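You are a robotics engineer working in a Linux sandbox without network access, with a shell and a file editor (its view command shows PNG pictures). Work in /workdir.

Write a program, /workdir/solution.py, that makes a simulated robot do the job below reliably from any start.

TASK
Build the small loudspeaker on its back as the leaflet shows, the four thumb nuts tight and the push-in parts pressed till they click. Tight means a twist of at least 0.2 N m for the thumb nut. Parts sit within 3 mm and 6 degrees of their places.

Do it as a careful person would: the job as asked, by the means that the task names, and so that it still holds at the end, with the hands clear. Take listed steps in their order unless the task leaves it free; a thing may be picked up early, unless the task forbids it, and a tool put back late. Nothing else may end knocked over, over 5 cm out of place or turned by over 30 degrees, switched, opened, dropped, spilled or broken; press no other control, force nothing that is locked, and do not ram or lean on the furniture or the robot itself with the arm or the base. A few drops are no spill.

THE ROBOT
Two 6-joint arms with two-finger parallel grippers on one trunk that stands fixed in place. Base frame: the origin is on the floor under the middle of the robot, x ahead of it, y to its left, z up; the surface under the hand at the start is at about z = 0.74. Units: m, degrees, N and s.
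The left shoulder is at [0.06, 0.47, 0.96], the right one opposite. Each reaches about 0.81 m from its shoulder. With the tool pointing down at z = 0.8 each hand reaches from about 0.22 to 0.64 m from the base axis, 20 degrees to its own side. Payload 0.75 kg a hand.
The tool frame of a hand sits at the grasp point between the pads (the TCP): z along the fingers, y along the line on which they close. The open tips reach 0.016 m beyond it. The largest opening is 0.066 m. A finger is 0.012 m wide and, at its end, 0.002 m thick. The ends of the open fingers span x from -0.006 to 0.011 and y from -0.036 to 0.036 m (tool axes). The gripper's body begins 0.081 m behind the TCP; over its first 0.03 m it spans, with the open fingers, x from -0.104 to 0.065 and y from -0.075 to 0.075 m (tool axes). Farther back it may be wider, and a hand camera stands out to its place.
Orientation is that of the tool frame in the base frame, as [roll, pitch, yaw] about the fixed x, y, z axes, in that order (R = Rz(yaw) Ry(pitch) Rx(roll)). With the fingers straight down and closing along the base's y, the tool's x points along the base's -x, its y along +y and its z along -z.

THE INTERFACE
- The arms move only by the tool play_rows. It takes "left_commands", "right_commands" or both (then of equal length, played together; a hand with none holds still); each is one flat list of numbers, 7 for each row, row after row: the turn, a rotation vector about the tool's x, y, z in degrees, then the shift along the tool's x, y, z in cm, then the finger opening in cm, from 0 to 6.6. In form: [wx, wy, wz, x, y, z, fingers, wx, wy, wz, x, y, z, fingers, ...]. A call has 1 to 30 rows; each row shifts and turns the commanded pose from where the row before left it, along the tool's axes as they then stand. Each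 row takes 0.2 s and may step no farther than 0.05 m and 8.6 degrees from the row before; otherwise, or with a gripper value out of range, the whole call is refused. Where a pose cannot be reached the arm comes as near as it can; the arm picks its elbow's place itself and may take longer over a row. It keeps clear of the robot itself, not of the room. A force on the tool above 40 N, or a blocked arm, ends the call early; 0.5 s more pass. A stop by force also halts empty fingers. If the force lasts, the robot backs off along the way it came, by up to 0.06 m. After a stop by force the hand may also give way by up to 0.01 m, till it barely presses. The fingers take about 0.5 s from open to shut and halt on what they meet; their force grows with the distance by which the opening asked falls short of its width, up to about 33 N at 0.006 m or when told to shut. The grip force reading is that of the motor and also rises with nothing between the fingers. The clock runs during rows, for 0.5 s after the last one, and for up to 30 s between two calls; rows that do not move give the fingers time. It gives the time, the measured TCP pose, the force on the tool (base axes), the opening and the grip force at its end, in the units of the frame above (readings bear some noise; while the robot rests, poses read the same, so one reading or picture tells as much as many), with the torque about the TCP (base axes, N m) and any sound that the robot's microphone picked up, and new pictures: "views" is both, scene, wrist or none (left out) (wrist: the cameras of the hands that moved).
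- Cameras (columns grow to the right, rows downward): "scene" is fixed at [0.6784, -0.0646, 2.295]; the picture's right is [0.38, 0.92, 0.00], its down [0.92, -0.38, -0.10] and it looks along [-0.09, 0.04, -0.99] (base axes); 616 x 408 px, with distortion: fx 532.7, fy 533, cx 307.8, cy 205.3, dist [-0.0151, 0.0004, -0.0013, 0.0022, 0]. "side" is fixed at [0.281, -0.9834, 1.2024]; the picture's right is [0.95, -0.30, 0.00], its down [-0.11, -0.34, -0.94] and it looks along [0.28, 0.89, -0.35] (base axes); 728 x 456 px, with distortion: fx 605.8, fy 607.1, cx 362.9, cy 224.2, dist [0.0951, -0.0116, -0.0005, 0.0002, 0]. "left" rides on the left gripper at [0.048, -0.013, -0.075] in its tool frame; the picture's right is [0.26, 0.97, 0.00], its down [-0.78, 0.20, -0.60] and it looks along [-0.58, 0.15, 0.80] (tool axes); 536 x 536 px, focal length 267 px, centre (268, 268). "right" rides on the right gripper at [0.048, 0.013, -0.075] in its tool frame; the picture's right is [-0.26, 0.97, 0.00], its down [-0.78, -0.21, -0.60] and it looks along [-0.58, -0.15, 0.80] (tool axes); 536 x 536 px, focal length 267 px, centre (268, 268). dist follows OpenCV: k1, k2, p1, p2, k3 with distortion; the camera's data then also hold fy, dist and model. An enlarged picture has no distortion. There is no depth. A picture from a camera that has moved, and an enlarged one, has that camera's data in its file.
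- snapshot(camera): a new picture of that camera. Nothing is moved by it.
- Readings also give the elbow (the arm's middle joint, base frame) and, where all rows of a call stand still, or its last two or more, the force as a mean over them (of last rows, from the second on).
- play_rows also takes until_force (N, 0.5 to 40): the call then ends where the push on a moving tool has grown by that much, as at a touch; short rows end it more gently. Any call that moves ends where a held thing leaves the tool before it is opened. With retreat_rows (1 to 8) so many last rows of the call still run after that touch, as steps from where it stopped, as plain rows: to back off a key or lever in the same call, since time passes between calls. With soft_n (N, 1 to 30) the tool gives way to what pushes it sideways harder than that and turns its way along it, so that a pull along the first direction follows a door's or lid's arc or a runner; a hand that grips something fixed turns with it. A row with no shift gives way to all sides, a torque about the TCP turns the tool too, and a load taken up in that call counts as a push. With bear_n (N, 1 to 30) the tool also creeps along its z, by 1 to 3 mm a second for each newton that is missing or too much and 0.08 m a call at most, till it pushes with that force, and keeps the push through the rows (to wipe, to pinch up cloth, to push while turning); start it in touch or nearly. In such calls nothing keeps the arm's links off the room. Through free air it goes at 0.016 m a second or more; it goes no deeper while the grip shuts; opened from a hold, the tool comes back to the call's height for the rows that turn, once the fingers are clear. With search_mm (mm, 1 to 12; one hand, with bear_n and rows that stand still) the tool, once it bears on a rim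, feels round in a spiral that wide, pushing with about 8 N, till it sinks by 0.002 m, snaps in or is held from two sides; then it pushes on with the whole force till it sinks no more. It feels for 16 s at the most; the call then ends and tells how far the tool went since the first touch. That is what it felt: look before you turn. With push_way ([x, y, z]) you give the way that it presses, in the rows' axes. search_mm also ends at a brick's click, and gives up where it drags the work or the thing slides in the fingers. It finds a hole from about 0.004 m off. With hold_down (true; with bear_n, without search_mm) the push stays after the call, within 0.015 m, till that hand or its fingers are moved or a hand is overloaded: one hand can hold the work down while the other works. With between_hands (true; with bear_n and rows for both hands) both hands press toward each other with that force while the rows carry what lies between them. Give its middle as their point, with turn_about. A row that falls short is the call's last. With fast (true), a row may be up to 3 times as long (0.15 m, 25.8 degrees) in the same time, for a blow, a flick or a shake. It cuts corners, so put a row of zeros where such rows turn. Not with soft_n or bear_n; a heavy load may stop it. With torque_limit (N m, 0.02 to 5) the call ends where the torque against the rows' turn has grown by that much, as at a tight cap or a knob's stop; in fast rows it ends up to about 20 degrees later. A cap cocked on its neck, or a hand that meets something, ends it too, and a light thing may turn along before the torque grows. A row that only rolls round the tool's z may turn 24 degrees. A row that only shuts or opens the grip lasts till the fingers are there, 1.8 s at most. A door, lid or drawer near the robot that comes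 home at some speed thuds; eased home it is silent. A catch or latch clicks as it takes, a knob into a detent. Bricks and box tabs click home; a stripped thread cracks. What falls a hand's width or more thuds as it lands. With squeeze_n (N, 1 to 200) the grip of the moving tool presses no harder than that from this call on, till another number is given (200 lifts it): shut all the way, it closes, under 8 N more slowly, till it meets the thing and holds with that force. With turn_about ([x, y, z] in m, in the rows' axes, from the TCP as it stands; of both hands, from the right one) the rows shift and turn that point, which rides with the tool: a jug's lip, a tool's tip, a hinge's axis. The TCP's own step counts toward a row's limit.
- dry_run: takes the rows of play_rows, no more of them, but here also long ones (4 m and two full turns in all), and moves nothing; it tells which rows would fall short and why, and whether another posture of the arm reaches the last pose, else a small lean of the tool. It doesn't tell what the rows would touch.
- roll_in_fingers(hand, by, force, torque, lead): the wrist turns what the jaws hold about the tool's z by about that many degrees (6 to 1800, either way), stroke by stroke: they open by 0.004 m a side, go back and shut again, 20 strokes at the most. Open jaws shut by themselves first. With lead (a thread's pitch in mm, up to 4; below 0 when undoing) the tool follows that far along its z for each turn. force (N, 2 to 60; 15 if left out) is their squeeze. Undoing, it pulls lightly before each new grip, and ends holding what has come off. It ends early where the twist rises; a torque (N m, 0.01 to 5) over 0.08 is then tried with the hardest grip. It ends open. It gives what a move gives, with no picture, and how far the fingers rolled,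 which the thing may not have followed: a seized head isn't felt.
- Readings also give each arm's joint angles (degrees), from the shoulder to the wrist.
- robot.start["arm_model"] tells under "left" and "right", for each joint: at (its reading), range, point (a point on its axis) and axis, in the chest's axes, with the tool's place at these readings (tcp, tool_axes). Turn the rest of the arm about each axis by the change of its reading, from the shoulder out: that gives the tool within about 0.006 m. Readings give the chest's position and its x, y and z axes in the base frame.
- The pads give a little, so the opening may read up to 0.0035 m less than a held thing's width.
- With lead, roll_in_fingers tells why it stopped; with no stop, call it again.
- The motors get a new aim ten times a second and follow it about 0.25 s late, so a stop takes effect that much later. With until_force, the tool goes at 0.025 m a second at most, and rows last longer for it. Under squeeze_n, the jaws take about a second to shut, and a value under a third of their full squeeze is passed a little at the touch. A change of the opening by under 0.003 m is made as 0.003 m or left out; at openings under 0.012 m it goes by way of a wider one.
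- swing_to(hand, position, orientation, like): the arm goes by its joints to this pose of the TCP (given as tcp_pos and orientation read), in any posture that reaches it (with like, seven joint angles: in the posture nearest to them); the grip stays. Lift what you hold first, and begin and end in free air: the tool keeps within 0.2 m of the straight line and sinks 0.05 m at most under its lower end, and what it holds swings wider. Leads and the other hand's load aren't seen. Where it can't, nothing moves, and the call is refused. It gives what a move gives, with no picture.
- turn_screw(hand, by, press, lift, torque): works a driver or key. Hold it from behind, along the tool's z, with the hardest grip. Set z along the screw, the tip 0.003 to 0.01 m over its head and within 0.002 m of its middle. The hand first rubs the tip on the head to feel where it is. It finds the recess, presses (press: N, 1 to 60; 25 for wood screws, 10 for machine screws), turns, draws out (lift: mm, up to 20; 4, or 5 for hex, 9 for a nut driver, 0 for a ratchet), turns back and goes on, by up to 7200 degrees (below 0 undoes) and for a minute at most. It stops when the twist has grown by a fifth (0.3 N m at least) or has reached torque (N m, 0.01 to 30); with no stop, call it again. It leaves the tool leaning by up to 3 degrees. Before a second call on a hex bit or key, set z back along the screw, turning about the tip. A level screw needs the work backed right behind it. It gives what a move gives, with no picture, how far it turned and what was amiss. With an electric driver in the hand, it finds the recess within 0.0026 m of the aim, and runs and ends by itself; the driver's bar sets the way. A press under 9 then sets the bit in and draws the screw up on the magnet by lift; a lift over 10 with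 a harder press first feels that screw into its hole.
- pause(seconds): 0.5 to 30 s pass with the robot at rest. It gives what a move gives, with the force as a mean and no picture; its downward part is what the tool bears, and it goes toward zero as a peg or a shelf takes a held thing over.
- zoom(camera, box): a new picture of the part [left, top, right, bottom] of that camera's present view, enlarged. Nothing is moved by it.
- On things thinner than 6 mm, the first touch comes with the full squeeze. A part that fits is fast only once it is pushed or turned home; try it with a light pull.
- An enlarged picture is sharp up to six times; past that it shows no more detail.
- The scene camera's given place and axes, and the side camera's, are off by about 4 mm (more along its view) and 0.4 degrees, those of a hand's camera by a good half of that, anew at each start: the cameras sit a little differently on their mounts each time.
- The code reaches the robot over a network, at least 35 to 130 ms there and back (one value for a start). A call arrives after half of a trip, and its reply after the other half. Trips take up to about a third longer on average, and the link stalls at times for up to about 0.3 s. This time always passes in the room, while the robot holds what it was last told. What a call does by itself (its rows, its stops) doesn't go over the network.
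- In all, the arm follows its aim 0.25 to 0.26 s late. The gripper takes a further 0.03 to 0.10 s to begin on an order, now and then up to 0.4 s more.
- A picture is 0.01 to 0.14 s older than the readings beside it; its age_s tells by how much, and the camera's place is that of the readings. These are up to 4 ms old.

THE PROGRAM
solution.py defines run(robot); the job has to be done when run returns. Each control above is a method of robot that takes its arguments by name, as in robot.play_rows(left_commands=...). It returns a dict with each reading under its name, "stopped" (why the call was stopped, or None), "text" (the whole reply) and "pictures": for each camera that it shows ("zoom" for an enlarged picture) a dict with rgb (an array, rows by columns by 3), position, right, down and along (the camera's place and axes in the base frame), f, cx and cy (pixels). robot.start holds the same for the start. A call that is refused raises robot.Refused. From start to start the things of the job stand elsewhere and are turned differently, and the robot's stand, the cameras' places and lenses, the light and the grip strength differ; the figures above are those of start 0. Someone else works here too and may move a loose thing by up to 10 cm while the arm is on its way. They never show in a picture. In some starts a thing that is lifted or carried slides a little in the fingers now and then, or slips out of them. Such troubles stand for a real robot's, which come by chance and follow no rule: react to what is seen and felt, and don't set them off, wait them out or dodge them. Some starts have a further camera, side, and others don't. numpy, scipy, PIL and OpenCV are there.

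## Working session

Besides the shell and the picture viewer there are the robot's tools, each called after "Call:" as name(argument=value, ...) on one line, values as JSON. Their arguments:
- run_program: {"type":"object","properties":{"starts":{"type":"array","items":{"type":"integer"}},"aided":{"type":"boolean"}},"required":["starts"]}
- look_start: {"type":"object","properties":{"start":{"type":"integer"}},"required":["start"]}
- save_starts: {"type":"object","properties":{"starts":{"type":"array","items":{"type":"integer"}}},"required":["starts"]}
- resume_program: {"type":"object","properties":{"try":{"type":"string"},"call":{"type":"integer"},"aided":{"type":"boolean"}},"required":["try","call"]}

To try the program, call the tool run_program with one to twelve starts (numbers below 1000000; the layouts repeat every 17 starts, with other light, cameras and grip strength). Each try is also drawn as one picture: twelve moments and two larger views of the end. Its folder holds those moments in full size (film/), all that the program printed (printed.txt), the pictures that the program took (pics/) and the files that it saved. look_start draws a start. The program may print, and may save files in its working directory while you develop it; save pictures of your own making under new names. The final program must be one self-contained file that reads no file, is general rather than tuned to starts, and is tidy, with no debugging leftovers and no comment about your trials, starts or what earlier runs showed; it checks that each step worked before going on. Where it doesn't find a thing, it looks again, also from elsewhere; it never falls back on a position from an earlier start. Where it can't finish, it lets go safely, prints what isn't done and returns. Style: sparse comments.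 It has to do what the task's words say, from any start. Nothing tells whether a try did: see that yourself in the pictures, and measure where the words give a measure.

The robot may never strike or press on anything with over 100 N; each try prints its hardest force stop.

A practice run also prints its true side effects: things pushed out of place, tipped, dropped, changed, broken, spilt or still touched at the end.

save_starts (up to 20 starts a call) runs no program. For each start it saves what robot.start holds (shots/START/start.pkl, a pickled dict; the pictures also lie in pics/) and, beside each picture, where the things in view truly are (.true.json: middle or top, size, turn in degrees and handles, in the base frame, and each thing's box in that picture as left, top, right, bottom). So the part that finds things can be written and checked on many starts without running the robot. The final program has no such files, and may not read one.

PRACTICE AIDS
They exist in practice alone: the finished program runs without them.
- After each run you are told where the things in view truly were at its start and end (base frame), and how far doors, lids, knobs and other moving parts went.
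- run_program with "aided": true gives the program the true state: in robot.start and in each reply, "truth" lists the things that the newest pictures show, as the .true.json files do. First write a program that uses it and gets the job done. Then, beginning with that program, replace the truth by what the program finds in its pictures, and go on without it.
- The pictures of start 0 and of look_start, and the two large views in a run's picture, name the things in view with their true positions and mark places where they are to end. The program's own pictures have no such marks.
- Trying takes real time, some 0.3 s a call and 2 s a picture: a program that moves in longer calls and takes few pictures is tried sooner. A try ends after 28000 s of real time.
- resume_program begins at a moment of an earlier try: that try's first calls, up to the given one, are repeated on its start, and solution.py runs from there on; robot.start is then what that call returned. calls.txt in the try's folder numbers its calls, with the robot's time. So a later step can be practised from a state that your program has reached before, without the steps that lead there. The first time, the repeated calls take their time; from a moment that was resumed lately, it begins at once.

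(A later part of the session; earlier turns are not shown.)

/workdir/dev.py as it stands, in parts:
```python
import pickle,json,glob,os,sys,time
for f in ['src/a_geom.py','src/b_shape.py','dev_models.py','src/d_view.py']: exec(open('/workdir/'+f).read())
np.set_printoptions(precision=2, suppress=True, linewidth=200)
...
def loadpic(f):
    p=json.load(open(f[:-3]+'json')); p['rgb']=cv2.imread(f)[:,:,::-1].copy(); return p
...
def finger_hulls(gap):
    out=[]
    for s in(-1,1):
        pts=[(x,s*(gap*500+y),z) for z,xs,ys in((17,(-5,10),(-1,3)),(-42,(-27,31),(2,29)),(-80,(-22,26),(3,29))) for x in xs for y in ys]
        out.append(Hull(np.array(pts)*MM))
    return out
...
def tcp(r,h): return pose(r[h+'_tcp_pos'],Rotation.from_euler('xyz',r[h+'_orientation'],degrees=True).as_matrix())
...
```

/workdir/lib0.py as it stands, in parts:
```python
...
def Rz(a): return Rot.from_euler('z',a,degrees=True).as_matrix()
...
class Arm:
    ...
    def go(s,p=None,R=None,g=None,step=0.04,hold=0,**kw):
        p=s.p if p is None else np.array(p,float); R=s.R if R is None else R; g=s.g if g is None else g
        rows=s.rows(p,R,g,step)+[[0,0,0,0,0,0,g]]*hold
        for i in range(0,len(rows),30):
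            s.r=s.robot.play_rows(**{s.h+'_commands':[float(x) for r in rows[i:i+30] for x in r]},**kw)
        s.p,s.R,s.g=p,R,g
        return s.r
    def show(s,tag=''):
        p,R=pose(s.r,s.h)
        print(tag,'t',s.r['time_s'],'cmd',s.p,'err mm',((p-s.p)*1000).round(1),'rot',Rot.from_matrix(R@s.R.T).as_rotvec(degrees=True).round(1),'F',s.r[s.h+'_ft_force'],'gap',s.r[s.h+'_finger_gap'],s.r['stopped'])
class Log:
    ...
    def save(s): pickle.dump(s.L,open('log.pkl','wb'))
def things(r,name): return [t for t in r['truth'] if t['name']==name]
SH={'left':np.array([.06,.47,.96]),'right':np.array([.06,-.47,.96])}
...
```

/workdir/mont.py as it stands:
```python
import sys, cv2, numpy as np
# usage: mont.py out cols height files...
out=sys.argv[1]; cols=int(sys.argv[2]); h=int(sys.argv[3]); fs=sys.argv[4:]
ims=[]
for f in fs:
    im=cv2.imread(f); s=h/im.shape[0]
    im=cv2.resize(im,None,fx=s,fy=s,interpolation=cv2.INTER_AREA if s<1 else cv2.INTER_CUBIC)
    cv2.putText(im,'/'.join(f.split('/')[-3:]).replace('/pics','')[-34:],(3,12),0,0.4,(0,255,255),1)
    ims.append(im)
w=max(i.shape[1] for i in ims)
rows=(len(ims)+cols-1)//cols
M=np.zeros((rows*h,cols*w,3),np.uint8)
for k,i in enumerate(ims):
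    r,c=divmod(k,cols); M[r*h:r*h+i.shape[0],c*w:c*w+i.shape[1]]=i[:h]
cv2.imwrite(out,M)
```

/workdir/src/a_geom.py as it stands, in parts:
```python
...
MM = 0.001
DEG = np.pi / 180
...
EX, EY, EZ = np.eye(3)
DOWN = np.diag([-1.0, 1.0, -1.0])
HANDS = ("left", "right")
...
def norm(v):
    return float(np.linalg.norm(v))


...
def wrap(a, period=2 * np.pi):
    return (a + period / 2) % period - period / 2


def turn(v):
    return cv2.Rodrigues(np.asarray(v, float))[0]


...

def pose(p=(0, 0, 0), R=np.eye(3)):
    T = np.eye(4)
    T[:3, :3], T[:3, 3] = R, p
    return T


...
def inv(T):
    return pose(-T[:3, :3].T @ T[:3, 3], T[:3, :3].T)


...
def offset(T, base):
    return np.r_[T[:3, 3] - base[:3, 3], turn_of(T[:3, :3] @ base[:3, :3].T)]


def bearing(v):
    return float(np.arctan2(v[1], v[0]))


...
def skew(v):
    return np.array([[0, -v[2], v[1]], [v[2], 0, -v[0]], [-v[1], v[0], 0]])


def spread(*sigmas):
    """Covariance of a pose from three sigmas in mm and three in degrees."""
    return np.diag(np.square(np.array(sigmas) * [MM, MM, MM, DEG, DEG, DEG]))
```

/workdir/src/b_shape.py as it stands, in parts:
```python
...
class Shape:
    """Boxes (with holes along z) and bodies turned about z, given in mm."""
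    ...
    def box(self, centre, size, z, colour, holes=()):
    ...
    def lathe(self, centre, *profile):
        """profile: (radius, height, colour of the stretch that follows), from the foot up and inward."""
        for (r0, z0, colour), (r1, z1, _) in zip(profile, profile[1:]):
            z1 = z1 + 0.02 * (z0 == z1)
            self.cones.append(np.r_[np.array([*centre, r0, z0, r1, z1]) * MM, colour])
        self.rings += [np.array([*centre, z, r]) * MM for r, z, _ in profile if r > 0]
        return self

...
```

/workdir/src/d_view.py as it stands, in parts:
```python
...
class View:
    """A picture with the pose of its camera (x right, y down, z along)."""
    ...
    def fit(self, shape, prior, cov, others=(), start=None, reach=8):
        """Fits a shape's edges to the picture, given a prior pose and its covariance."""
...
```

View /tmp/m2.png

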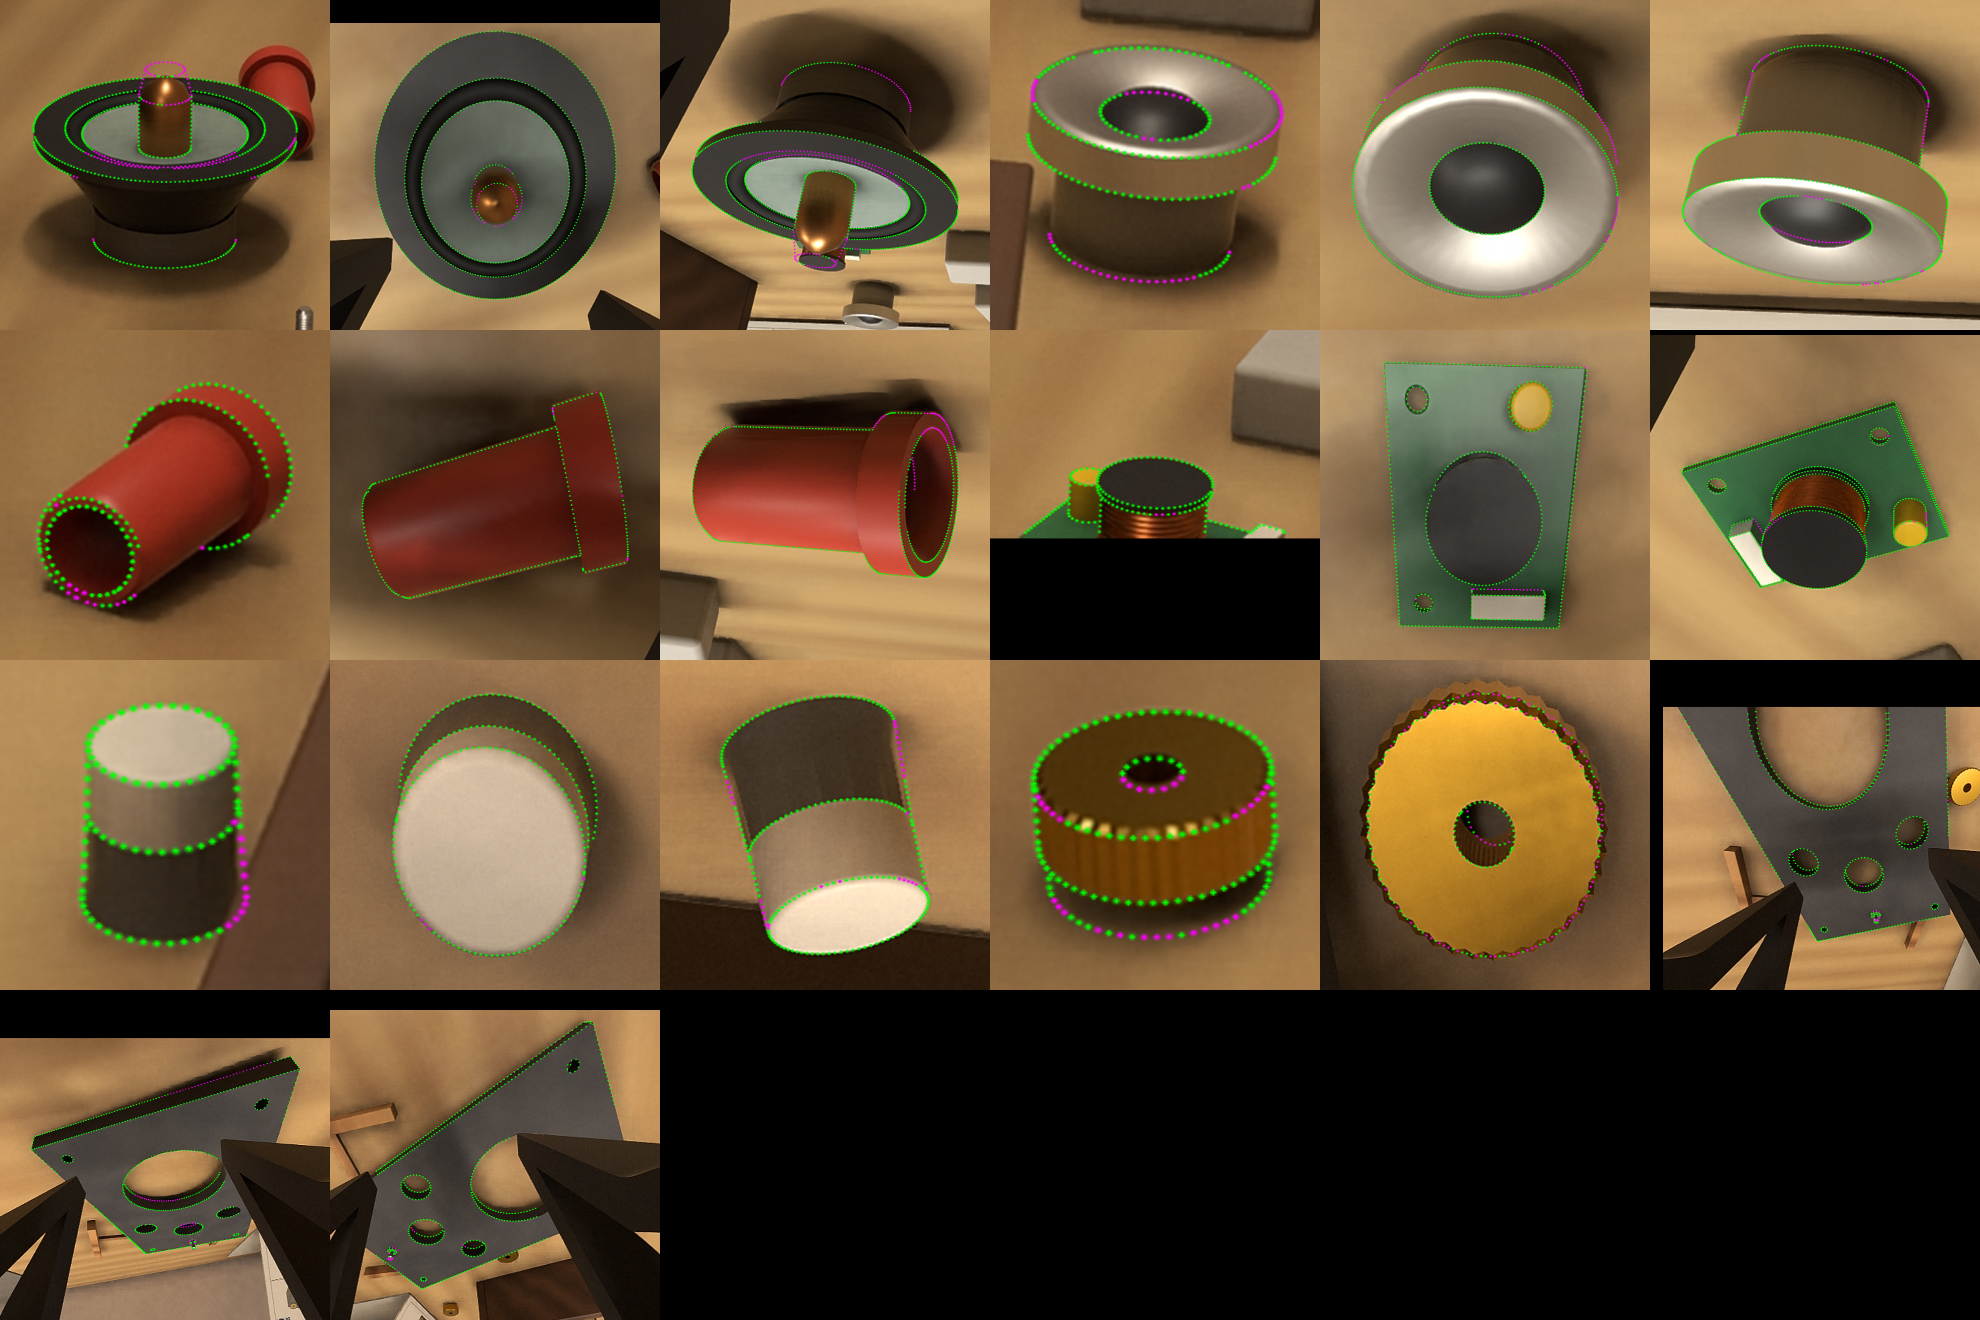

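```bash
cd /workdir; cat > src/c_parts.py <<'EOF'

WOOD, PLY, WALNUT, SLATE = (185, 140, 85), (175, 132, 80), (85, 58, 48), (72, 70, 75)
STEEL, BRASS, COPPER, RED = (215, 210, 200), (205, 145, 25), (150, 70, 25), (185, 52, 38)
GREEN, YELLOW, WHITE, FOAM = (55, 110, 62), (220, 170, 45), (225, 208, 185), (165, 150, 132)
BLACK, DARK, CONE, ALLOY = (55, 51, 49), (22, 20, 17), (138, 143, 124), (190, 182, 170)
CORNERS = list(itertools.product((-1, 1), repeat=2))
STUDS = [(114 * i, 64 * j) for i, j in CORNERS]
RIM, FACE = 72, 84


def cabinet_shape():
    s = Shape().box((0, 0), (237, 137), (0, 10.3), PLY)
    for k in (-1, 1):
        s.box((0, 74.2 * k), (260, 11.6), (0, RIM), WALNUT).box((124.2 * k, 0), (11.6, 136.8), (0, RIM), WALNUT)
        s.box((28.5 * k - 50, 0), (3.5, 98.5), (10.3, 15.8), PLY)
    for k in (-1, 0, 1):
        s.box((-50, 47.5 * k), (53.5, 3.5), (10.3, 15.8), PLY)
    for i, j in CORNERS:
        s.box((111.4 * i, 61.4 * j), (14, 14), (10.3, 71.6), PLY)
        s.lathe((114 * i, 64 * j), (2.4, 71.6, STEEL), (2.4, 90, STEEL), (0, 91, None))
        s.lathe((72 + 28 * i, 19.3 * j), (4.5, 10.3, WHITE), (4.5, 17, WHITE), (0, 17, None))
        if j < 0:
            s.lathe((72 + 28 * i, -19.3), (2.2, 17, WHITE), (2.2, 24.4, WHITE), (0, 24.4, None))
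    return s


SHAPES = {
    "cabinet": cabinet_shape(),
    "baffle": Shape()
    .box((0, 0), (260, 160), (0, 12), SLATE,
         [(x, y, 3.6) for x, y in STUDS] + [(-50, 0, 45.1), (58, 0, 18.7), (30, 50, 13.5), (30, -50, 13.5)])
    .lathe((108, 0), (4.8, 12, STEEL), (4.8, 14.2, STEEL), (2.4, 14.2, STEEL), (2.4, 24, STEEL), (0, 24, None)),
    "board": Shape()
    .box((0, 0), (72, 55), (0, 2.5), GREEN, [(28, -19, 3), (-28, -19, 3)])
    .box((27, 9), (7.9, 24), (2.5, 9.4), WHITE)
    .lathe((-27, 12), (5.4, 2.5, YELLOW), (5.4, 14.3, YELLOW), (0, 14.3, None))
    .lathe((0, 0), (16, 2.5, BLACK), (16, 4.7, BLACK), (14.7, 4.7, COPPER), (14.7, 23, BLACK), (16, 23, BLACK),
           (16, 25, BLACK), (0, 25, None)),
    "block": Shape().box((0, 0), (49.4, 40.4), (0, 23.7), FOAM),
    "nut": Shape().lathe((0, 0), (9, 0, BLACK), (9, 4.5, BLACK), (13.4, 4.5, BRASS), (13.4, 14, BRASS),
                         (3.3, 14, BLACK), (3.3, 0, None)),
    "woofer": Shape().lathe((0, 0), (30, 0, BLACK), (30, 14, BLACK), (44, 44.5, BLACK), (54, 44.5, BLACK),
                            (54, 48.5, BLACK), (41, 48.5, DARK), (34.1, 46.3, CONE), (10.8, 40, COPPER),
                            (10.8, 61, COPPER), (7, 68, COPPER), (0, 71, None)),
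    "tweeter": Shape().lathe((0, 0), (18.2, 0, (150, 120, 80)), (18.2, 21.5, BLACK), (25, 21.5, (200, 160, 110)),
                             (25, 30.6, ALLOY), (22, 32.2, ALLOY), (11, 27.6, BLACK), (0, 29.5, None)),
    "vent": Shape().lathe((0, 0), (10, 0, RED), (11.9, 0, RED), (13.1, 1.8, RED), (13.1, 42.3, RED), (17, 42.3, RED),
                          (17, 51.4, RED), (13.9, 51.4, (90, 20, 12)), (10, 0, None)),
    "knob": Shape().lathe((0, 0), (8.6, 0, (95, 78, 60)), (7.9, 10.9, WHITE), (7.6, 19, WHITE), (0, 19, None)),
}

EOF
sed -i "s|'dev_models.py','src/d_view.py'|'dev_models.py','src/c_parts.py','src/d_view.py'|" dev.py
cat > t5.py <<'EOF'
exec(open('dev.py').read())
out=pickle.load(open('/tmp/cabfits.pkl','rb')); cab=SHAPES['cabinet']; R=[]
for d,f,c,r,T0,T,q in out:
    v=View(loadpic(f)); H=tcp(r,c); v.fingers=[(h,H) for h in finger_hulls(r[c+'_finger_gap'])]
    F=v.fit(cab,T,spread(15,15,15,4,4,4),reach=8)
    Ht=T0@inv(F.pose)@H
    R.append((d,c,r,H,Ht,F.quality,np.linalg.inv(F.info+1e-6*np.eye(6)),T0,v.camera))
pickle.dump(R,open('/tmp/err.pkl','wb'))
U=np.array([MM]*3+[DEG]*3)
for d,c,r,H,Ht,q,C,T0,cam in R[:22]+R[44:56]:
    e=offset(Ht,H); print(c[0],f'{q:.2f}',np.round(r[c+'_joint angles']).astype(int),(e/U).round(1),(H[:3,:3].T@e[3:]/DEG).round(1))
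print((inv(R[0][3])@R[0][8]).round(4).tolist(),(inv(R[30][3])@R[30][8]).round(4).tolist())
EOF
python3 t5.py
```

```text
l 0.91 [46 44  0 52  0 99 -2] [-1.  -7.4  0.3  2.4 -5.3  0.2] [-5.3 -1.8 -1.6]
l 0.94 [ 50  29   0  78  -8  98 -20] [ 0.8 -8.   2.4  2.  -5.9 -1. ] [-6.  -0.1 -1.9]
l 0.98 [  51   31    0   68  -22   69 -118] [ -3.6 -10.8   8.5   0.4  -4.7  -0.9] [-0.5  4.7  0.8]
l 0.91 [ 53  30   0  78 -12  83 -48] [ 0.2 -8.6  4.   1.1 -5.2 -1.1] [-4.9  2.2 -0.3]
l 0.95 [ 33  28   0  77  16  77 -99] [-0.9 -0.8 -2.9  3.2 -3.7 -0.1] [-0.9  4.8  0.3]
l 0.92 [ 41  29   0  82 -14  74 -64] [ 0.9 -7.4  4.9  1.5 -4.8 -1.4] [-4.3  3.   0.5]
l 0.95 [58 14  0 89  0 78 39] [-1.4 -8.2  2.6  0.8 -5.1 -0.3] [-2.5 -4.6  0.2]
l 0.97 [  47   28    0   73  -13   71 -120] [-1.5 -9.3  6.5  1.2 -4.8 -0.8] [0.2 4.9 0.8]
l 0.88 [ 66  52   0  26 -15 106 102] [ -5.1 -11.3   4.8  -0.1  -5.5   1.3] [ 3.2 -4.2 -2.2]
l 0.94 [56 24  0 78  2 94  7] [-0.7 -7.6  0.3  1.5 -5.7 -0. ] [-5.1 -2.6 -1.4]
l 0.93 [ 70  20   0  83 -14  72  70] [ -4.9 -10.8   6.7  -1.1  -4.7  -1. ] [ 1.  -4.8  0.7]
l 0.93 [ 37  44   0  39   0  97 -94] [ 1.3 -8.   2.7  3.2 -4.1  1.1] [-0.9  5.1 -1.1]
l 0.47 [57 26  0 77  0 78 -2] [10.1  1.9  2.9 -1.3 -2.  -2.5] [-1.1 -2.2  2.4]
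l 0.90 [57 35  0 60  0 85 62] [-3.5 -7.   2.4  0.5 -5.2  0.3] [ 0.  -5.3 -0.3]
l 0.94 [58 42  0 53 25 87 84] [-5.2 -5.8 -5.4  2.  -4.7  0.8] [ 0.7 -5.1 -0.5]
l 0.47 [ 65  41   0  51   0  89 123] [15.8  1.2 -3.8  0.3 -2.2  0.7] [ 1.7 -1.5 -0.7]
l 0.89 [ 52  46   0  52 -13  88 -64] [-1.8 -8.5  4.3  0.8 -5.4 -0.5] [-4.4  3.2 -0.6]
l 0.89 [48 42  0 58 15 84 79] [-1.5 -5.8 -2.9  2.4 -4.4  0.2] [ 0.5 -5.  -0.2]
l 0.91 [55 45  0 51 12 93 53] [-3.7 -6.7 -2.8  1.8 -5.3  0.7] [-1.6 -5.2 -1.2]
l 0.86 [ 49  35   0  68   0  79 -23] [-1.7 -7.1  1.6  1.6 -4.8 -0.2] [-5.   0.1  0.1]
l 0.91 [ 62  19   0  90 -15  68  74] [ -3.6 -12.    5.9  -0.3  -4.9  -1.3] [ 1.2 -4.8  0.9]
l 0.43 [ 63  34   0  71 -16  75  96] [-3.9 -6.5 -7.9  0.6 -7.8 -0.3] [ 3.2 -7.1 -0.5]
r 0.90 [47 33  0 72  0 91  2] [ 4.1  3.2 -1.  -2.2 -2.4  4.5] [ 4.4 -0.2 -3.5]
r 0.93 [42 21  0 91  8 92 19] [ 3.3  0.6 -2.6 -2.  -2.2  4.8] [ 4.5 -1.4 -3.1]
r 0.95 [ 42  22   0  83  23  64 115] [-1.6  4.6 -6.4 -3.3 -3.9  4.4] [-1.2 -3.8 -5.4]
r 0.85 [40 21  0 91 11 78 47] [ 2.5  0.6 -3.6 -2.4 -2.6  5. ] [ 3.1 -3.1 -4.3]
r 0.61 [ 62  20   0  89 -16  73 103] [15.2  8.5  5.  -2.5 -1.6  4.2] [-0.1 -2.7 -4.3]
r 0.93 [  28   45    0   43   -1   92 -138] [ 0.8  2.5 -1.  -3.4 -2.   3.3] [-2.8  2.8 -3.3]
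r 0.64 [52 23  0 95 14 69 63] [ 7.7  3.5 -1.8 -1.8 -2.1  4.9] [ 2.3 -2.6 -4.4]
r 0.95 [ 34   6   0 100   0  75 -40] [ 5.   1.2  0.3 -3.1 -2.1  4.8] [ 3.   2.4 -4.8]
r 0.95 [ 46  20   0  86  13  66 120] [ 0.5  4.1 -3.9 -3.1 -3.5  4.6] [-1.6 -3.7 -5.2]
r 0.94 [  26   35    0   57   14   92 -107] [-0.8  2.  -3.8 -3.1 -2.6  3.5] [-1.1  4.  -3.4]
r 0.94 [36 15  0 91 -2 90 -8] [ 5.8 -0.3  0.1 -2.4 -1.7  4.7] [ 4.1  0.5 -3.8]
r 0.94 [ 21  12   0  94  14  69 -72] [ 1.1  1.8 -2.9 -3.8 -2.1  4.7] [ 1.   3.8 -5.1]
[[0.2569, -0.7761, -0.5759, 0.0468], [0.9664, 0.2066, 0.1527, -0.0125], [0.0005, -0.5958, 0.8031, -0.0759], [0.0, 0.0, 0.0, 1.0]] [[-0.2553, -0.7765, -0.576, 0.0466], [0.9669, -0.2053, -0.1518, 0.0127], [-0.0004, -0.5957, 0.8032, -0.0752], [0.0, 0.0, 0.0, 1.0]]
```

```bash
cd /workdir; cat > src/e_kin.py <<'EOF'

# ---------------------------------------------------------------- arm kinematics

SHOULDER = {"left": np.array([0.06, 0.47, 0.96]), "right": np.array([0.06, -0.47, 0.96])}
UPPER, FORE, WRIST = np.array([0.06, 0.0, 0.3]), 0.3, 0.1997
AXES = (EZ, EY, EY, EX, EY, EX)
HAND_AXES = np.array([[0.0, 0, 1], [0, 1, 0], [-1, 0, 0]])
LIMITS = np.radians([[-170, -100, -84, -170, -100, -170], [170, 69, 84, 170, 122, 170]])


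def forward(side, q):
    """Tool pose and its Jacobian for joint angles q (the elbow reads 0 at a right angle)."""
    p, R, points, axes = SHOULDER[side], np.eye(3), [], []
    for angle, axis, link in zip(q, AXES, (0 * EX, UPPER, FORE * EX, 0 * EX, WRIST * EX, 0 * EX)):
        points.append(p)
        axes.append(R @ axis)
        R = R @ turn(axis * angle)
        p = p + R @ link
    return pose(p, R @ HAND_AXES), np.c_[np.cross(axes, p - np.array(points)), axes].T


def inverse(side, T):
    """Joint angles for a tool pose, with the arm stretched toward it if it is too far."""
    w = T[:3, 3] - WRIST * T[:3, 2] - SHOULDER[side]
    upper, far = norm(UPPER), norm(w)
    lift = np.arccos(np.clip((upper ** 2 + far ** 2 - FORE ** 2) / (2 * upper * far), -1, 1))
    bend = np.arccos(np.clip((far ** 2 - upper ** 2 - FORE ** 2) / (2 * upper * FORE), -1, 1))
    slope = np.arctan2(w[2], norm(w[:2])) + lift
    heading, shoulder = bearing(w), np.arctan2(UPPER[2], UPPER[0]) - slope
    M = (turn(EZ * heading) @ turn(EY * (bend - slope))).T @ T[:3, :3] @ HAND_AXES.T
    return np.array([heading, shoulder, bend - slope - shoulder, np.arctan2(M[1, 0], -M[2, 0]),
                     np.arccos(np.clip(M[0, 0], -1, 1)), np.arctan2(M[0, 1], M[0, 2])])

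EOF
sed -i "s|'src/d_view.py'\]|'src/d_view.py','src/e_kin.py']|" dev.py
cat > t6.py <<'EOF'
exec(open('dev.py').read())
R=pickle.load(open('/tmp/err.pkl','rb')); U=np.array([MM]*3+[DEG]*3)
for d,c,r,H,Ht,q,C,T0,cam in R[:3]+R[44:47]:
    qq=inverse(c,H); print(c,r[c+'_joint angles'],qq/DEG,offset(forward(c,qq)[0],H)/U)
def feats(c,H,cam,mode):
    q=inverse(c,H); T,J=forward(c,q); p=H[:3,3]; cols=[J]
    yaw=np.r_[np.cross(EZ,p-T0[:3,3]),EZ][:,None]
    cols.append(np.eye(6)[:,:3]); cols.append(yaw)
    Rm=H[:3,:3]; cols.append(np.vstack([Rm,0*Rm]))
    cols.append(np.vstack([-skew(p-cam[:3,3])@Rm,Rm]))
    if 'g' in mode:
        g=J[2]/.5; cols.append((J*g)[:,[1,2,3,4]])
    if 'b' in mode:
        cols.append(np.vstack([-skew(p-SHOULDER[c]),np.eye(3)]))
    if 's' in mode: cols.append(J*q)
    if 'h' in mode: cols+= [J*np.sin(q),J*np.cos(q)]
    if 't' in mode: cols.append(np.vstack([0*Rm,Rm]))
    return np.hstack(cols)
for key in sorted({(x[0],x[1]) for x in R}):
    S=[x for x in R if (x[0],x[1])==key and x[5]>.8]; T0=S[0][7]
    for mode in['','g','gb','gbs','gbh']:
        A=np.vstack([feats(x[1],x[3],x[8],mode)/U[:,None] for x in S]); b=np.concatenate([offset(x[4],x[3])/U for x in S])
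        W=np.tile([1,1,1,4,4,4],len(S)); sig=np.r_[[3*DEG]*6,[5*MM]*3,1*DEG,[2*MM]*3,[.3*DEG]*3,[5*DEG]*(A.shape[1]-16)]
        x=np.linalg.lstsq(np.vstack([A*W[:,None],np.diag(.5/sig)]),np.r_[b*W,0*sig],rcond=None)[0]
        res=(b-A@x).reshape(-1,6)
        print(key[0][-7:],key[1],len(S),mode.ljust(3),'res',res.std(0).round(2),'off',(x[:6]/DEG).round(1),(x[6:9]/MM).round(1),'mount',(x[10:13]/MM).round(1),(x[16:23]/DEG).round(1))
EOF
python3 t6.py
```

```text
left [46.2, 43.9, 0.0, 51.7, -0.3, 99.2, -1.8] [-46.22  43.69 -38.     0.25  99.01   1.76] [-0.  0. -0. -0. -0.  0.]
left [50.5, 29.4, 0.0, 77.7, -8.2, 97.8, -19.7] [-50.52  29.29 -12.2    8.25  97.83  19.71] [-0.  0.  0.  0. -0.  0.]
left [50.7, 30.6, 0.0, 67.6, -21.9, 68.9, -117.5] [-50.67  30.5  -22.29  21.96  68.88 117.43] [-0.  0.  0. -0. -0.  0.]
right [46.8, 33.0, 0.0, 71.5, 0.2, 90.6, 2.4] [ 46.82  32.93 -18.36   0.25  90.43   2.44] [ 0.  0. -0. -0.  0.  0.]
right [42.4, 21.2, 0.0, 90.7, 7.8, 92.5, 18.8] [42.41 21.09  0.88  7.73 92.39 18.94] [ 0. -0. -0. -0. -0. -0.]
right [42.2, 21.7, 0.0, 82.6, 22.6, 63.5, 115.1] [ 42.21  21.65  -7.32  22.67  63.55 115.09] [ 0.  0.  0.  0. -0. -0.]
_start1 right 20     res [0.67 0.67 0.44 0.2  0.17 0.08] off [ 1.5  0.6 -0.8 -4.2  0.1 -2.6] [-0.9  2.4  1.4] mount [-0.7 -0.4  1.2] []
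_start1 right 20 g   res [0.65 0.66 0.4  0.19 0.16 0.08] off [ 1.5  1.4 -1.5 -4.2  0.  -2.6] [-1.6  1.8  3.8] mount [-0.7 -0.5  2.3] [ 0.6 -0.8 -0.9  0.6]
_start1 right 20 gb  res [0.64 0.65 0.41 0.19 0.16 0.08] off [ 0.4  1.4 -1.5 -4.2  0.  -2.6] [-1.5  1.6  3.8] mount [-0.8 -0.5  2.3] [ 0.6 -0.8 -0.9  0.6  0.   0.   1.1]
_start1 right 20 gbs res [0.62 0.64 0.36 0.17 0.17 0.07] off [ 0.4  0.6 -1.  -4.2  0.7 -2.6] [-2.3  1.   3. ] mount [-0.9 -0.5  1.7] [-0.6  0.5  2.1  0.8 -0.1  0.2  1.1]
_start1 right 20 gbh res [0.62 0.67 0.32 0.16 0.16 0.06] off [ 0.2  1.8 -1.3 -4.5  1.8 -2.6] [-2.2  1.1  2.2] mount [-0.9 -0.6  1.7] [-0.8  1.   2.4  0.5 -0.1  0.1  0.4]
start13 left 19     res [0.72 0.9  0.39 0.21 0.14 0.12] off [-2.3  0.3 -0.2  4.8 -2.1 -2.7] [-3.2  1.3 -0.1] mount [ 0.9 -0.7 -4.2] []
start13 left 19 g   res [0.72 0.9  0.36 0.21 0.13 0.12] off [-2.3  0.2 -0.4  4.8 -2.1 -2.7] [-3.1  1.2  0.1] mount [ 0.9 -0.7 -3.8] [-0.1 -0.4 -0.5  0.3]
start13 left 19 gb  res [0.71 0.87 0.39 0.21 0.13 0.11] off [-0.6 -0.2 -0.4  4.6 -2.1 -2.7] [-2.8  1.6 -0.1] mount [ 0.9 -0.8 -4.1] [-0.1 -0.4 -0.1  0.6  0.4  0.2 -1.7]
start13 left 19 gbs res [0.7  0.88 0.33 0.21 0.14 0.1 ] off [-0.6  0.5 -1.3  4.7 -2.5 -2.7] [-2.9  1.7  0.8] mount [ 0.8 -0.7 -3.1] [ 0.9 -2.   0.9  1.   0.4  0.1 -1.6]
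start13 left 19 gbh res [0.66 0.91 0.32 0.2  0.13 0.09] off [-0.3  1.  -1.5  4.  -0.3 -2.6] [-2.7  1.6  0.5] mount [ 0.8 -0.8 -3.2] [ 0.8 -1.8  0.4  0.9  0.2  0.  -0.9]
start13 right 22     res [0.48 0.76 1.11 0.18 0.19 0.11] off [ 0.   0.5 -0.8 -0.6  0.6 -1.3] [-0.  -1.1  4.4] mount [ 1.9 -0.1 -1.4] []
start13 right 22 g   res [0.44 0.74 1.03 0.18 0.19 0.11] off [ 0.   0.8  0.2 -0.6  0.7 -1.3] [ 0.4 -0.6  3.4] mount [ 2.3 -0.1 -1.7] [ 0.3  1.5 -0.5 -1.4]
start13 right 22 gb  res [0.49 0.77 0.61 0.17 0.16 0.1 ] off [ 0.  -1.2 -0.1 -1.   0.9 -1.6] [0.2 0.5 2.4] mount [ 2.5 -0.7 -2. ] [ 0.2  0.7  0.8 -0.8 -1.3  1.4  0.1]
start13 right 22 gbs res [0.5  0.76 0.59 0.17 0.16 0.1 ] off [ 0.1 -1.3 -0.2 -1.1  1.4 -1.6] [0.1 0.5 1.8] mount [ 2.6 -0.7 -2.7] [ 0.   1.   0.9  0.2 -1.3  1.4  0.2]
start13 right 22 gbh res [0.5  0.76 0.57 0.17 0.16 0.09] off [ 0.  -1.  -0.3 -1.8  1.6 -1.7] [0.2 0.6 1.4] mount [ 2.7 -0.7 -2.9] [-0.2  1.4  2.6  0.1 -1.4  1.5  0.1]
_start3 left 22     res [0.49 0.63 0.52 0.16 0.12 0.07] off [-1.  -0.1  0.3  3.4  0.2 -3.6] [ 0.2 -3.  -0.6] mount [ 1.5 -1.4  1.7] []
_start3 left 22 g   res [0.48 0.63 0.52 0.16 0.12 0.07] off [-1.  -0.1  0.3  3.3  0.2 -3.6] [ 0.2 -3.  -0.7] mount [ 1.5 -1.5  1.5] [-0.   0.   0.2 -0. ]
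_start3 left 22 gb  res [0.45 0.63 0.31 0.17 0.11 0.08] off [-0.3 -0.4  0.3  3.1  0.2 -3.6] [ 0.4 -2.6 -0.6] mount [ 1.5 -1.6  1.4] [ 0.   0.1  0.4  0.1  0.4  0.1 -0.7]
_start3 left 22 gbs res [0.46 0.58 0.31 0.16 0.11 0.07] off [-0.2 -0.7  0.6  3.1  0.1 -3.5] [ 1.4 -3.6 -1.4] mount [ 1.2 -1.5  2.3] [ 0.   0.1 -0.5 -0.1  0.3 -0.  -0.5]
_start3 left 22 gbh res [0.45 0.58 0.29 0.16 0.1  0.07] off [-0.2 -0.1  0.2  2.8 -0.8 -3.5] [ 1.4 -3.6 -1.4] mount [ 1.2 -1.4  2.3] [ 0.   0.  -0.8 -0.4  0.3 -0.  -0.5]
```

```bash
cd /workdir
cat src/a_geom.py src/e_kin.py > solution.py; sed 's/def pose(/def rpose(/; s/=pose(/=rpose(/' lib0.py >> solution.py; cat >> solution.py <<'EOF'
def Q(a): return inverse(a.h,pose(*rpose(a.r,a.h)))
def run(robot):
    robot=Log(robot)
    a=Arm(robot,'left'); cab=things(robot.start,'speaker cabinet')[0]
    p=np.array([.40,.08,.92]); a.go(p,Rz(heading('left',p))@DOWN)
    q0=inverse('left',pose(a.p,a.R)); out=[]
    for d in list(np.arange(0,2.1,.25))+list(np.arange(1.75,-2.1,-.25))+list(np.arange(-1.9,.1,.1)):
        q=q0+d*DEG*np.array([1,1,-1,1,1,1]); T=forward('left',q)[0]; a.go(T[:3,3],T[:3,:3])
        print('%.2f'%d,((Q(a)-q0)/DEG*[1,1,-1,1,1,1]).round(2),a.r['left_ft_force'])
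    c=np.array(cab['centre']); u=Rz(cab['yaw'])@[0,1,0]; u=u*np.sign(u@(SH['left']-c))
    g=c+u*.074; yaw=cab['yaw']; hd=heading('left',g); yaw=hd+wrap(yaw-hd,180)
    g[2]=.87; a.go(g,Rz(yaw)@DOWN,4.5,views='wrist'); a.show()
    g[2]=.80; a.go(g); a.show(); a.go(g=0,hold=2,views='both'); a.show(); print(a.r['text'])
    for k in range(4):
        a.go(a.p+[0,0,.015],hold=2,views='scene'); a.show(); print(things(a.r,'speaker cabinet'))
    robot.snapshot(camera='side')
    a.go(a.p-[0,0,.055]); a.show()
    a.go(a.p+[-.07,-.02,0],Rz(yaw+40)@DOWN,step=.01,views='both'); a.show(); print(things(a.r,'speaker cabinet'))
    a.go(g=4,hold=2); a.go(a.p+[0,0,.1]); a.show()
    robot.save(); print(' '*1500)
EOF
```

```text
(no output)
```

Call:
run_program(starts=[13], aided=true)

```text
start 13: the program ran to its end; ended at 52 s after 58 calls; force stops 0; side effects: monitor cabinet is still touched; picture: runs/007_start13/film.png
truly, at the start (base frame, m): speaker cabinet middle [0.384, 0.065, 0.785], turned -94.0 degrees; damping block middle [0.606, 0.477, 0.752], turned -175.0 degrees; damping block middle [0.465, 0.284, 0.752], turned 119.0 degrees; speaker baffle middle [0.673, -0.365, 0.766], turned -105.0 degrees; crossover board middle [0.62, -0.029, 0.752], turned 146.0 degrees; thumb nut middle [0.471, -0.258, 0.747], turned 87.0 degrees; thumb nut middle [0.524, -0.057, 0.747], turned 16.0 degrees; thumb nut middle [0.545, -0.116, 0.747], turned -26.0 degrees; thumb nut middle [0.329, -0.284, 0.747], turned -35.0 degrees; woofer middle [0.639, 0.238, 0.775], turned -74.0 degrees; tweeter middle [0.285, 0.477, 0.756], turned -145.0 degrees; bass vent middle [0.527, 0.374, 0.755], turned -132.0 degrees; bass vent middle [0.442, 0.436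, 0.755], turned 77.0 degrees; level knob middle [0.529, 0.114, 0.749], turned 157.0 degrees
truly, at the end (base frame, m): speaker cabinet middle [0.305, 0.086, 0.785], turned -63.0 degrees; damping block middle [0.606, 0.477, 0.752], turned -175.0 degrees; damping block middle [0.465, 0.284, 0.752], turned 119.0 degrees; speaker baffle middle [0.673, -0.365, 0.766], turned -105.0 degrees; crossover board middle [0.62, -0.029, 0.752], turned 146.0 degrees; thumb nut middle [0.471, -0.258, 0.747], turned 87.0 degrees; thumb nut middle [0.524, -0.057, 0.747], turned 16.0 degrees; thumb nut middle [0.545, -0.116, 0.747], turned -26.0 degrees; thumb nut middle [0.329, -0.284, 0.747], turned -35.0 degrees; woofer middle [0.639, 0.238, 0.775], turned -74.0 degrees; tweeter middle [0.285, 0.477, 0.756], turned -145.0 degrees; bass vent middle [0.527, 0.374, 0.755], turned -132.0 degrees; bass vent middle [0.442, 0.436, 0.755], turned 77.0 degrees; level knob middle [0.529, 0.114, 0.749], turned 157.0 degrees
102 0.0702 0.845 ] err mm [ -7.5   7.5 -28.1] rot [3.  2.2 0.3] F [0.5, -0.7, -15.8] gap 0.0127 None
[{'name': 'speaker cabinet', 'centre': [0.375, 0.076, 0.79], 'size': [0.26, 0.16, 0.091], 'yaw': -95.0, 'tilt': 3, 'foot_top_z': [0.74, 0.84]}]
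 t 46.5 cmd [0.3102 0.0702 0.86  ] err mm [ -8.    7.6 -28.8] rot [3.1 2.4 0.3] F [1.0, -0.7, -17.2] gap 0.0138 None
[{'name': 'speaker cabinet', 'centre': [0.374, 0.077, 0.797], 'size': [0.26, 0.16, 0.091], 'yaw': -95.0, 'tilt': 8, 'foot_top_z': [0.741, 0.854]}]
 t 47.6 cmd [0.3102 0.0702 0.805 ] err mm [-1.6 -1.4  4. ] rot [0.  0.5 0.5] F [-1.3, 0.6, 13.7] gap 0.0124 None
 t 49.8 cmd [0.2402 0.0502 0.805 ] err mm [ 8.7 -0.4  3.3] rot [-0.4 -0.6 -2.7] F [9.9, -10.1, 5.2] gap 0.013 None
[{'name': 'speaker cabinet', 'centre': [0.305, 0.086, 0.785], 'size': [0.26, 0.16, 0.091], 'yaw': -63.0, 'tilt': 0, 'foot_top_z': [0.74, 0.831]}]
 t 52.4 cmd [0.2402 0.0502 0.905 ] err mm [  0.6   3.3 -15.3] rot [ 1.8  0.3 -0.2] F [0.3, 0.9, -6.6] gap 0.04 None
```

```bash
cd /workdir; grep -v "^right\|^chest\|elbow" runs/007*/printed.txt | cut -c1-200
```

```text
0.00 [-0.17 -0.53 -0.05 -0.    0.68 -0.18] [-10.8, 11.5, -1.4]
0.25 [ 0.13 -0.48 -0.07  0.    0.51  0.11] [-6.6, 6.2, 0.0]
0.50 [ 0.34 -0.15  0.14  0.1   0.59  0.31] [-11.2, 12.1, -2.5]
0.75 [ 0.76 -0.15  0.12  0.41  0.57  0.68] [0.0, 0.2, 2.2]
1.00 [1.05 0.11 0.22 0.52 0.61 0.95] [-7.4, 7.3, -0.2]
1.25 [1.23 0.76 0.84 0.84 1.16 1.28] [-12.3, 13.8, -2.8]
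1.50 [1.36 0.91 1.   1.25 1.26 1.36] [-6.6, 5.2, 0.1]
1.75 [1.7  1.08 1.19 1.26 1.47 1.6 ] [-9.4, 9.1, -1.4]
2.00 [1.95 1.72 2.04 1.71 2.35 2.31] [-6.3, 6.9, 0.6]
1.75 [1.93 1.7  1.91 1.48 1.86 2.2 ] [0.7, -0.8, 1.3]
1.50 [1.59 1.69 1.9  1.48 1.85 2.06] [-1.2, 1.8, 1.1]
1.25 [1.55 1.73 1.94 1.06 1.78 1.59] [0.7, -0.8, 1.3]
1.00 [1.18 1.71 1.88 1.05 1.75 1.21] [0.1, 1.3, 0.0]
0.75 [0.89 1.63 1.62 0.74 1.47 0.97] [6.8, -7.1, 2.4]
0.50 [0.58 1.67 1.24 0.63 0.96 0.77] [10.5, -10.4, 2.3]
0.25 [0.31 1.63 1.01 0.52 0.78 0.61] [6.7, -7.5, 1.1]
0.00 [0.1  1.64 0.56 0.1  0.31 0.07] [12.8, -12.8, 0.8]
-0.25 [-0.06  1.58  0.36 -0.31  0.18 -0.03] [8.8, -10.1, -1.0]
-0.50 [-0.45  1.53  0.31 -0.31  0.18 -0.32] [6.5, -6.6, -3.1]
-0.75 [-0.71  1.14 -0.12 -0.52 -0.36 -0.53] [12.9, -14.3, 0.9]
-1.00 [-0.7   0.76 -0.66 -1.13 -0.73 -0.52] [12.9, -14.0, -0.7]
-1.25 [-1.05  0.72 -0.71 -1.13 -0.74 -0.66] [8.8, -9.2, -1.3]
-1.50 [-1.33  0.18 -1.23 -1.23 -1.24 -1.32] [11.7, -13.5, 0.0]
-1.75 [-1.42 -0.   -1.35 -2.04 -1.4  -1.34] [12.7, -14.8, 0.8]
-2.00 [-1.83 -0.17 -1.6  -2.04 -1.5  -1.65] [6.0, -6.4, -3.8]
-1.90 [-1.84 -0.23 -1.62 -2.03 -1.55 -1.66] [5.1, -7.1, -2.5]
-1.80 [-1.84 -0.2  -1.51 -2.04 -1.38 -1.67] [8.2, -9.7, -1.0]
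-1.70 [-1.72 -0.25 -1.55 -2.03 -1.46 -1.64] [5.0, -7.8, -2.2]
-1.60 [-1.53 -0.26 -1.55 -2.03 -1.45 -1.45] [5.0, -7.6, -1.8]
-1.50 [-1.49 -0.29 -1.54 -1.83 -1.39 -1.36] [0.3, -0.2, -4.7]
-1.40 [-1.34 -0.18 -1.34 -1.83 -1.31 -1.31] [-1.9, 0.5, -4.5]
-1.30 [-1.15 -0.3  -1.5  -1.83 -1.44 -1.11] [-0.3, 0.9, -3.6]
-1.20 [-1.16 -0.25 -1.37 -1.43 -1.14 -1.11] [-5.0, 5.2, -4.5]
-1.10 [-1.04 -0.31 -1.09 -1.42 -1.02 -1.09] [-5.6, 6.8, -4.3]
-1.00 [-0.96 -0.3  -1.03 -1.42 -1.07 -1.01] [-2.1, 2.4, -3.0]
-0.90 [-0.82 -0.28 -0.99 -1.32 -1.03 -0.99] [2.5, -3.4, -0.6]
-0.80 [-0.74 -0.3  -1.   -1.32 -1.03 -0.91] [7.2, -9.2, 0.7]
-0.70 [-0.63 -0.32 -0.84 -1.12 -0.53 -0.45] [-8.3, 8.3, -3.2]
-0.60 [-0.48 -0.31 -0.84 -1.12 -0.53 -0.19] [0.9, -0.2, 1.1]
-0.50 [-0.38 -0.26 -0.74 -1.12 -0.48 -0.1 ] [-6.5, 5.5, -2.8]
-0.40 [-0.32 -0.29 -0.52 -0.91 -0.23 -0.18] [-9.0, 9.8, -2.6]
-0.30 [-0.23 -0.3  -0.46 -0.71 -0.27 -0.13] [-4.7, 4.2, -0.9]
-0.20 [-0.12 -0.25 -0.37 -0.71 -0.22 -0.11] [-2.8, 3.8, 0.5]
-0.10 [ 0.02 -0.24 -0.34 -0.71 -0.2   0.13] [-1.9, 2.4, 0.8]
0.00 [ 0.04 -0.31 -0.39 -0.3  -0.08  0.08] [-10.7, 12.2, -3.0]
 t 39.4 cmd [0.3102 0.0702 0.87  ] err mm [-0.3  3.2 -9.8] rot [1.1 0.9 0.4] F [8.3, -12.5, -2.7] gap 0.0451 None
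 t 40.4 cmd [0.3102 0.0702 0.8   ] err mm [ 2.3 -3.1  8.8] rot [-0.7 -0.2  0.1] F [2.0, -3.0, 4.2] gap 0.0451 None
 t 41.7 cmd [0.3102 0.0702 0.8   ] err mm [ 1.6 -3.7  7.4] rot [-0.7 -0.5  0.7] F [-2.9, 5.8, 3.6] gap 0.0124 None
time_s: 41.7
left_tcp_pos: [0.3118, 0.0665, 0.8074]
left_orientation: [179.5, 0.7, 86.7]
left_ft_force: [-2.9, 5.8, 3.6]
left_mean force: [-0.92, 2.78, 4.1]
left_ft_torque: [-0.31, 0.15, 0.14]
left_finger_gap: 0.0124
left_grip_force: 31.9
left_joint angles: [58.1, 35.1, 0.0, 88.0, 0.0, 56.1, -35.2]
left joints allow a turn about the tool's z of: [140.0, -210.0]
 t 42.9 cmd [0.3102 0.0702 0.815 ] err mm [-2.4  1.3 -7.4] rot [0.8 0.5 0.5] F [0.4, 0.1, -6.5] gap 0.0124 None
[{'name': 'speaker cabinet', 'centre': [0.38, 0.069, 0.785], 'size': [0.26, 0.16, 0.091], 'yaw': -95.0, 'tilt': 0, 'foot_top_z': [0.74, 0.831]}]
 t 44.1 cmd [0.3102 0.0702 0.83  ] err mm [ -6.4   5.6 -21.2] rot [2.2 1.8 0.2] F [-0.1, 0.5, -13.6] gap 0.0122 None
[{'name': 'speaker cabinet', 'centre': [0.377, 0.073, 0.786], 'size': [0.26, 0.16, 0.091], 'yaw': -96.0, 'tilt': 0, 'foot_top_z': [0.74, 0.832]}]
 t 45.3 cmd [0.3102 0.0702 0.845 ] err mm [ -7.5   7.5 -28.1] rot [3.  2.2 0.3] F [0.5, -0.7, -15.8] gap 0.0127 None
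[{'name': 'speaker cabinet', 'centre': [0.375, 0.076, 0.79], 'size': [0.26, 0.16, 0.091], 'yaw': -95.0, 'tilt': 3, 'foot_top_z': [0.74, 0.84]}]
 t 46.5 cmd [0.3102 0.0702 0.86  ] err mm [ -8.    7.6 -28.8] rot [3.1 2.4 0.3] F [1.0, -0.7, -17.2] gap 0.0138 None
[{'name': 'speaker cabinet', 'centre': [0.374, 0.077, 0.797], 'size': [0.26, 0.16, 0.091], 'yaw': -95.0, 'tilt': 8, 'foot_top_z': [0.741, 0.854]}]
 t 47.6 cmd [0.3102 0.0702 0.805 ] err mm [-1.6 -1.4  4. ] rot [0.  0.5 0.5] F [-1.3, 0.6, 13.7] gap 0.0124 None
 t 49.8 cmd [0.2402 0.0502 0.805 ] err mm [ 8.7 -0.4  3.3] rot [-0.4 -0.6 -2.7] F [9.9, -10.1, 5.2] gap 0.013 None
[{'name': 'speaker cabinet', 'centre': [0.305, 0.086, 0.785], 'size': [0.26, 0.16, 0.091], 'yaw': -63.0, 'tilt': 0, 'foot_top_z': [0.74, 0.831]}]
 t 52.4 cmd [0.2402 0.0502 0.905 ] err mm [  0.6   3.3 -15.3] rot [ 1.8  0.3 -0.2] F [0.3, 0.9, -6.6] gap 0.04 None
                                                                                                                                                                                                        
```

```bash
cd /workdir; cat > t7.py <<'EOF'
exec(open('dev.py').read())
def track(d):
    L=pickle.load(open(d+'/log.pkl','rb')); C={h:tcp(L[0][2],h) for h in HANDS}
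    for n,kw,r in L[1:]:
        if n!='play_rows': continue
        for h in HANDS:
            if h+'_commands' in kw:
                q0=inverse(h,C[h])
                for row in np.reshape(kw[h+'_commands'],(-1,7)): q0=inverse(h,C[h]); C[h]=C[h]@pose(row[3:6]/100,turn(row[:3]*DEG))
                if r['stopped'] or 'out of reach' in r['text']: C[h]=None
                if C[h] is None: return
                yield h,C[h],r,inverse(h,C[h])-q0
E=[];Tq=[];G=[];Dq=[]
for d in['runs/007_start13','runs/004_start3']:
  for h,C,r,dq in track(d):
    q=inverse(h,tcp(r,h)); J=forward(h,q)[1]
    E.append((inverse(h,C)-q)/DEG); Tq.append(J.T@np.r_[r[h+'_ft_force'],r[h+'_ft_torque']]); G.append(J[2]); Dq.append(dq)
E,Tq,G,Dq=map(np.array,(E,Tq,G,Dq))
for j in range(6):
    A=np.c_[E[:,j],np.ones(len(E)),G[:,j]]; x=np.linalg.lstsq(A,Tq[:,j],rcond=None)[0]
    print(j,'Nm/deg, const, grav',x,'res',(Tq[:,j]-A@x).std().round(2),'range',Tq[:,j].min().round(2),Tq[:,j].max().round(2))
    n=slice(57,None); print('    long moves: +',E[n][Dq[n,j]>.002,j].mean().round(2),E[n][Dq[n,j]>.002,j].std().round(2),'-',E[n][Dq[n,j]<-.002,j].mean().round(2),E[n][Dq[n,j]<-.002,j].std().round(2))
EOF
python3 t7.py; python3 mont.py /tmp/m.png 2 456 $(ls runs/007*/pics/*_side.png | tail -1) $(ls runs/007*/pics/*_scene.png | tail -1)
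```

```text
0 Nm/deg, const, grav [-0.38  0.04  0.  ] res 0.49 range -1.17 2.02
    long moves: + -0.15 0.57 - 1.35 0.0
1 Nm/deg, const, grav [-0.33 -0.57 -1.86] res 1.92 range -5.73 7.74
    long moves: + 0.28 0.22 - -1.51 0.94
2 Nm/deg, const, grav [-4.98  0.02 -2.13] res 2.24 range -5.78 6.28
    long moves: + 1.05 0.21 - -0.67 0.38
3 Nm/deg, const, grav [-0.28  0.02 -1.32] res 0.19 range -0.44 0.95
    long moves: + nan nan - -0.31 0.15
4 Nm/deg, const, grav [  2.08   0.5  -32.68] res 2.22 range -4.25 5.14
    long moves: + 0.43 0.25 - -0.52 0.32
5 Nm/deg, const, grav [-0.11 -0.01  0.  ] res 0.06 range -0.14 0.64
    long moves: + -0.03 0.72 - 0.19 0.77/workdir/t7.py:22: RuntimeWarning: Mean of empty slice.
  n=slice(57,None); print('    long moves: +',E[n][Dq[n,j]>.002,j].mean().round(2),E[n][Dq[n,j]>.002,j].std().round(2),'-',E[n][Dq[n,j]<-.002,j].mean().round(2),E[n][Dq[n,j]<-.002,j].std().round(2))
numpy/_core/_methods.py:144: RuntimeWarning: invalid value encountered in scalar divide
  ret = ret.dtype.type(ret / rcount)
numpy/_core/_methods.py:222: RuntimeWarning: Degrees of freedom <= 0 for slice
  ret = _var(a, axis=axis, dtype=dtype, out=out, ddof=ddof,
numpy/_core/_methods.py:180: RuntimeWarning: invalid value encountered in divide
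  arrmean = um.true_divide(arrmean, div, out=arrmean,
numpy/_core/_methods.py:214: RuntimeWarning: invalid value encountered in scalar divide
  ret = ret.dtype.type(ret / rcount)
```

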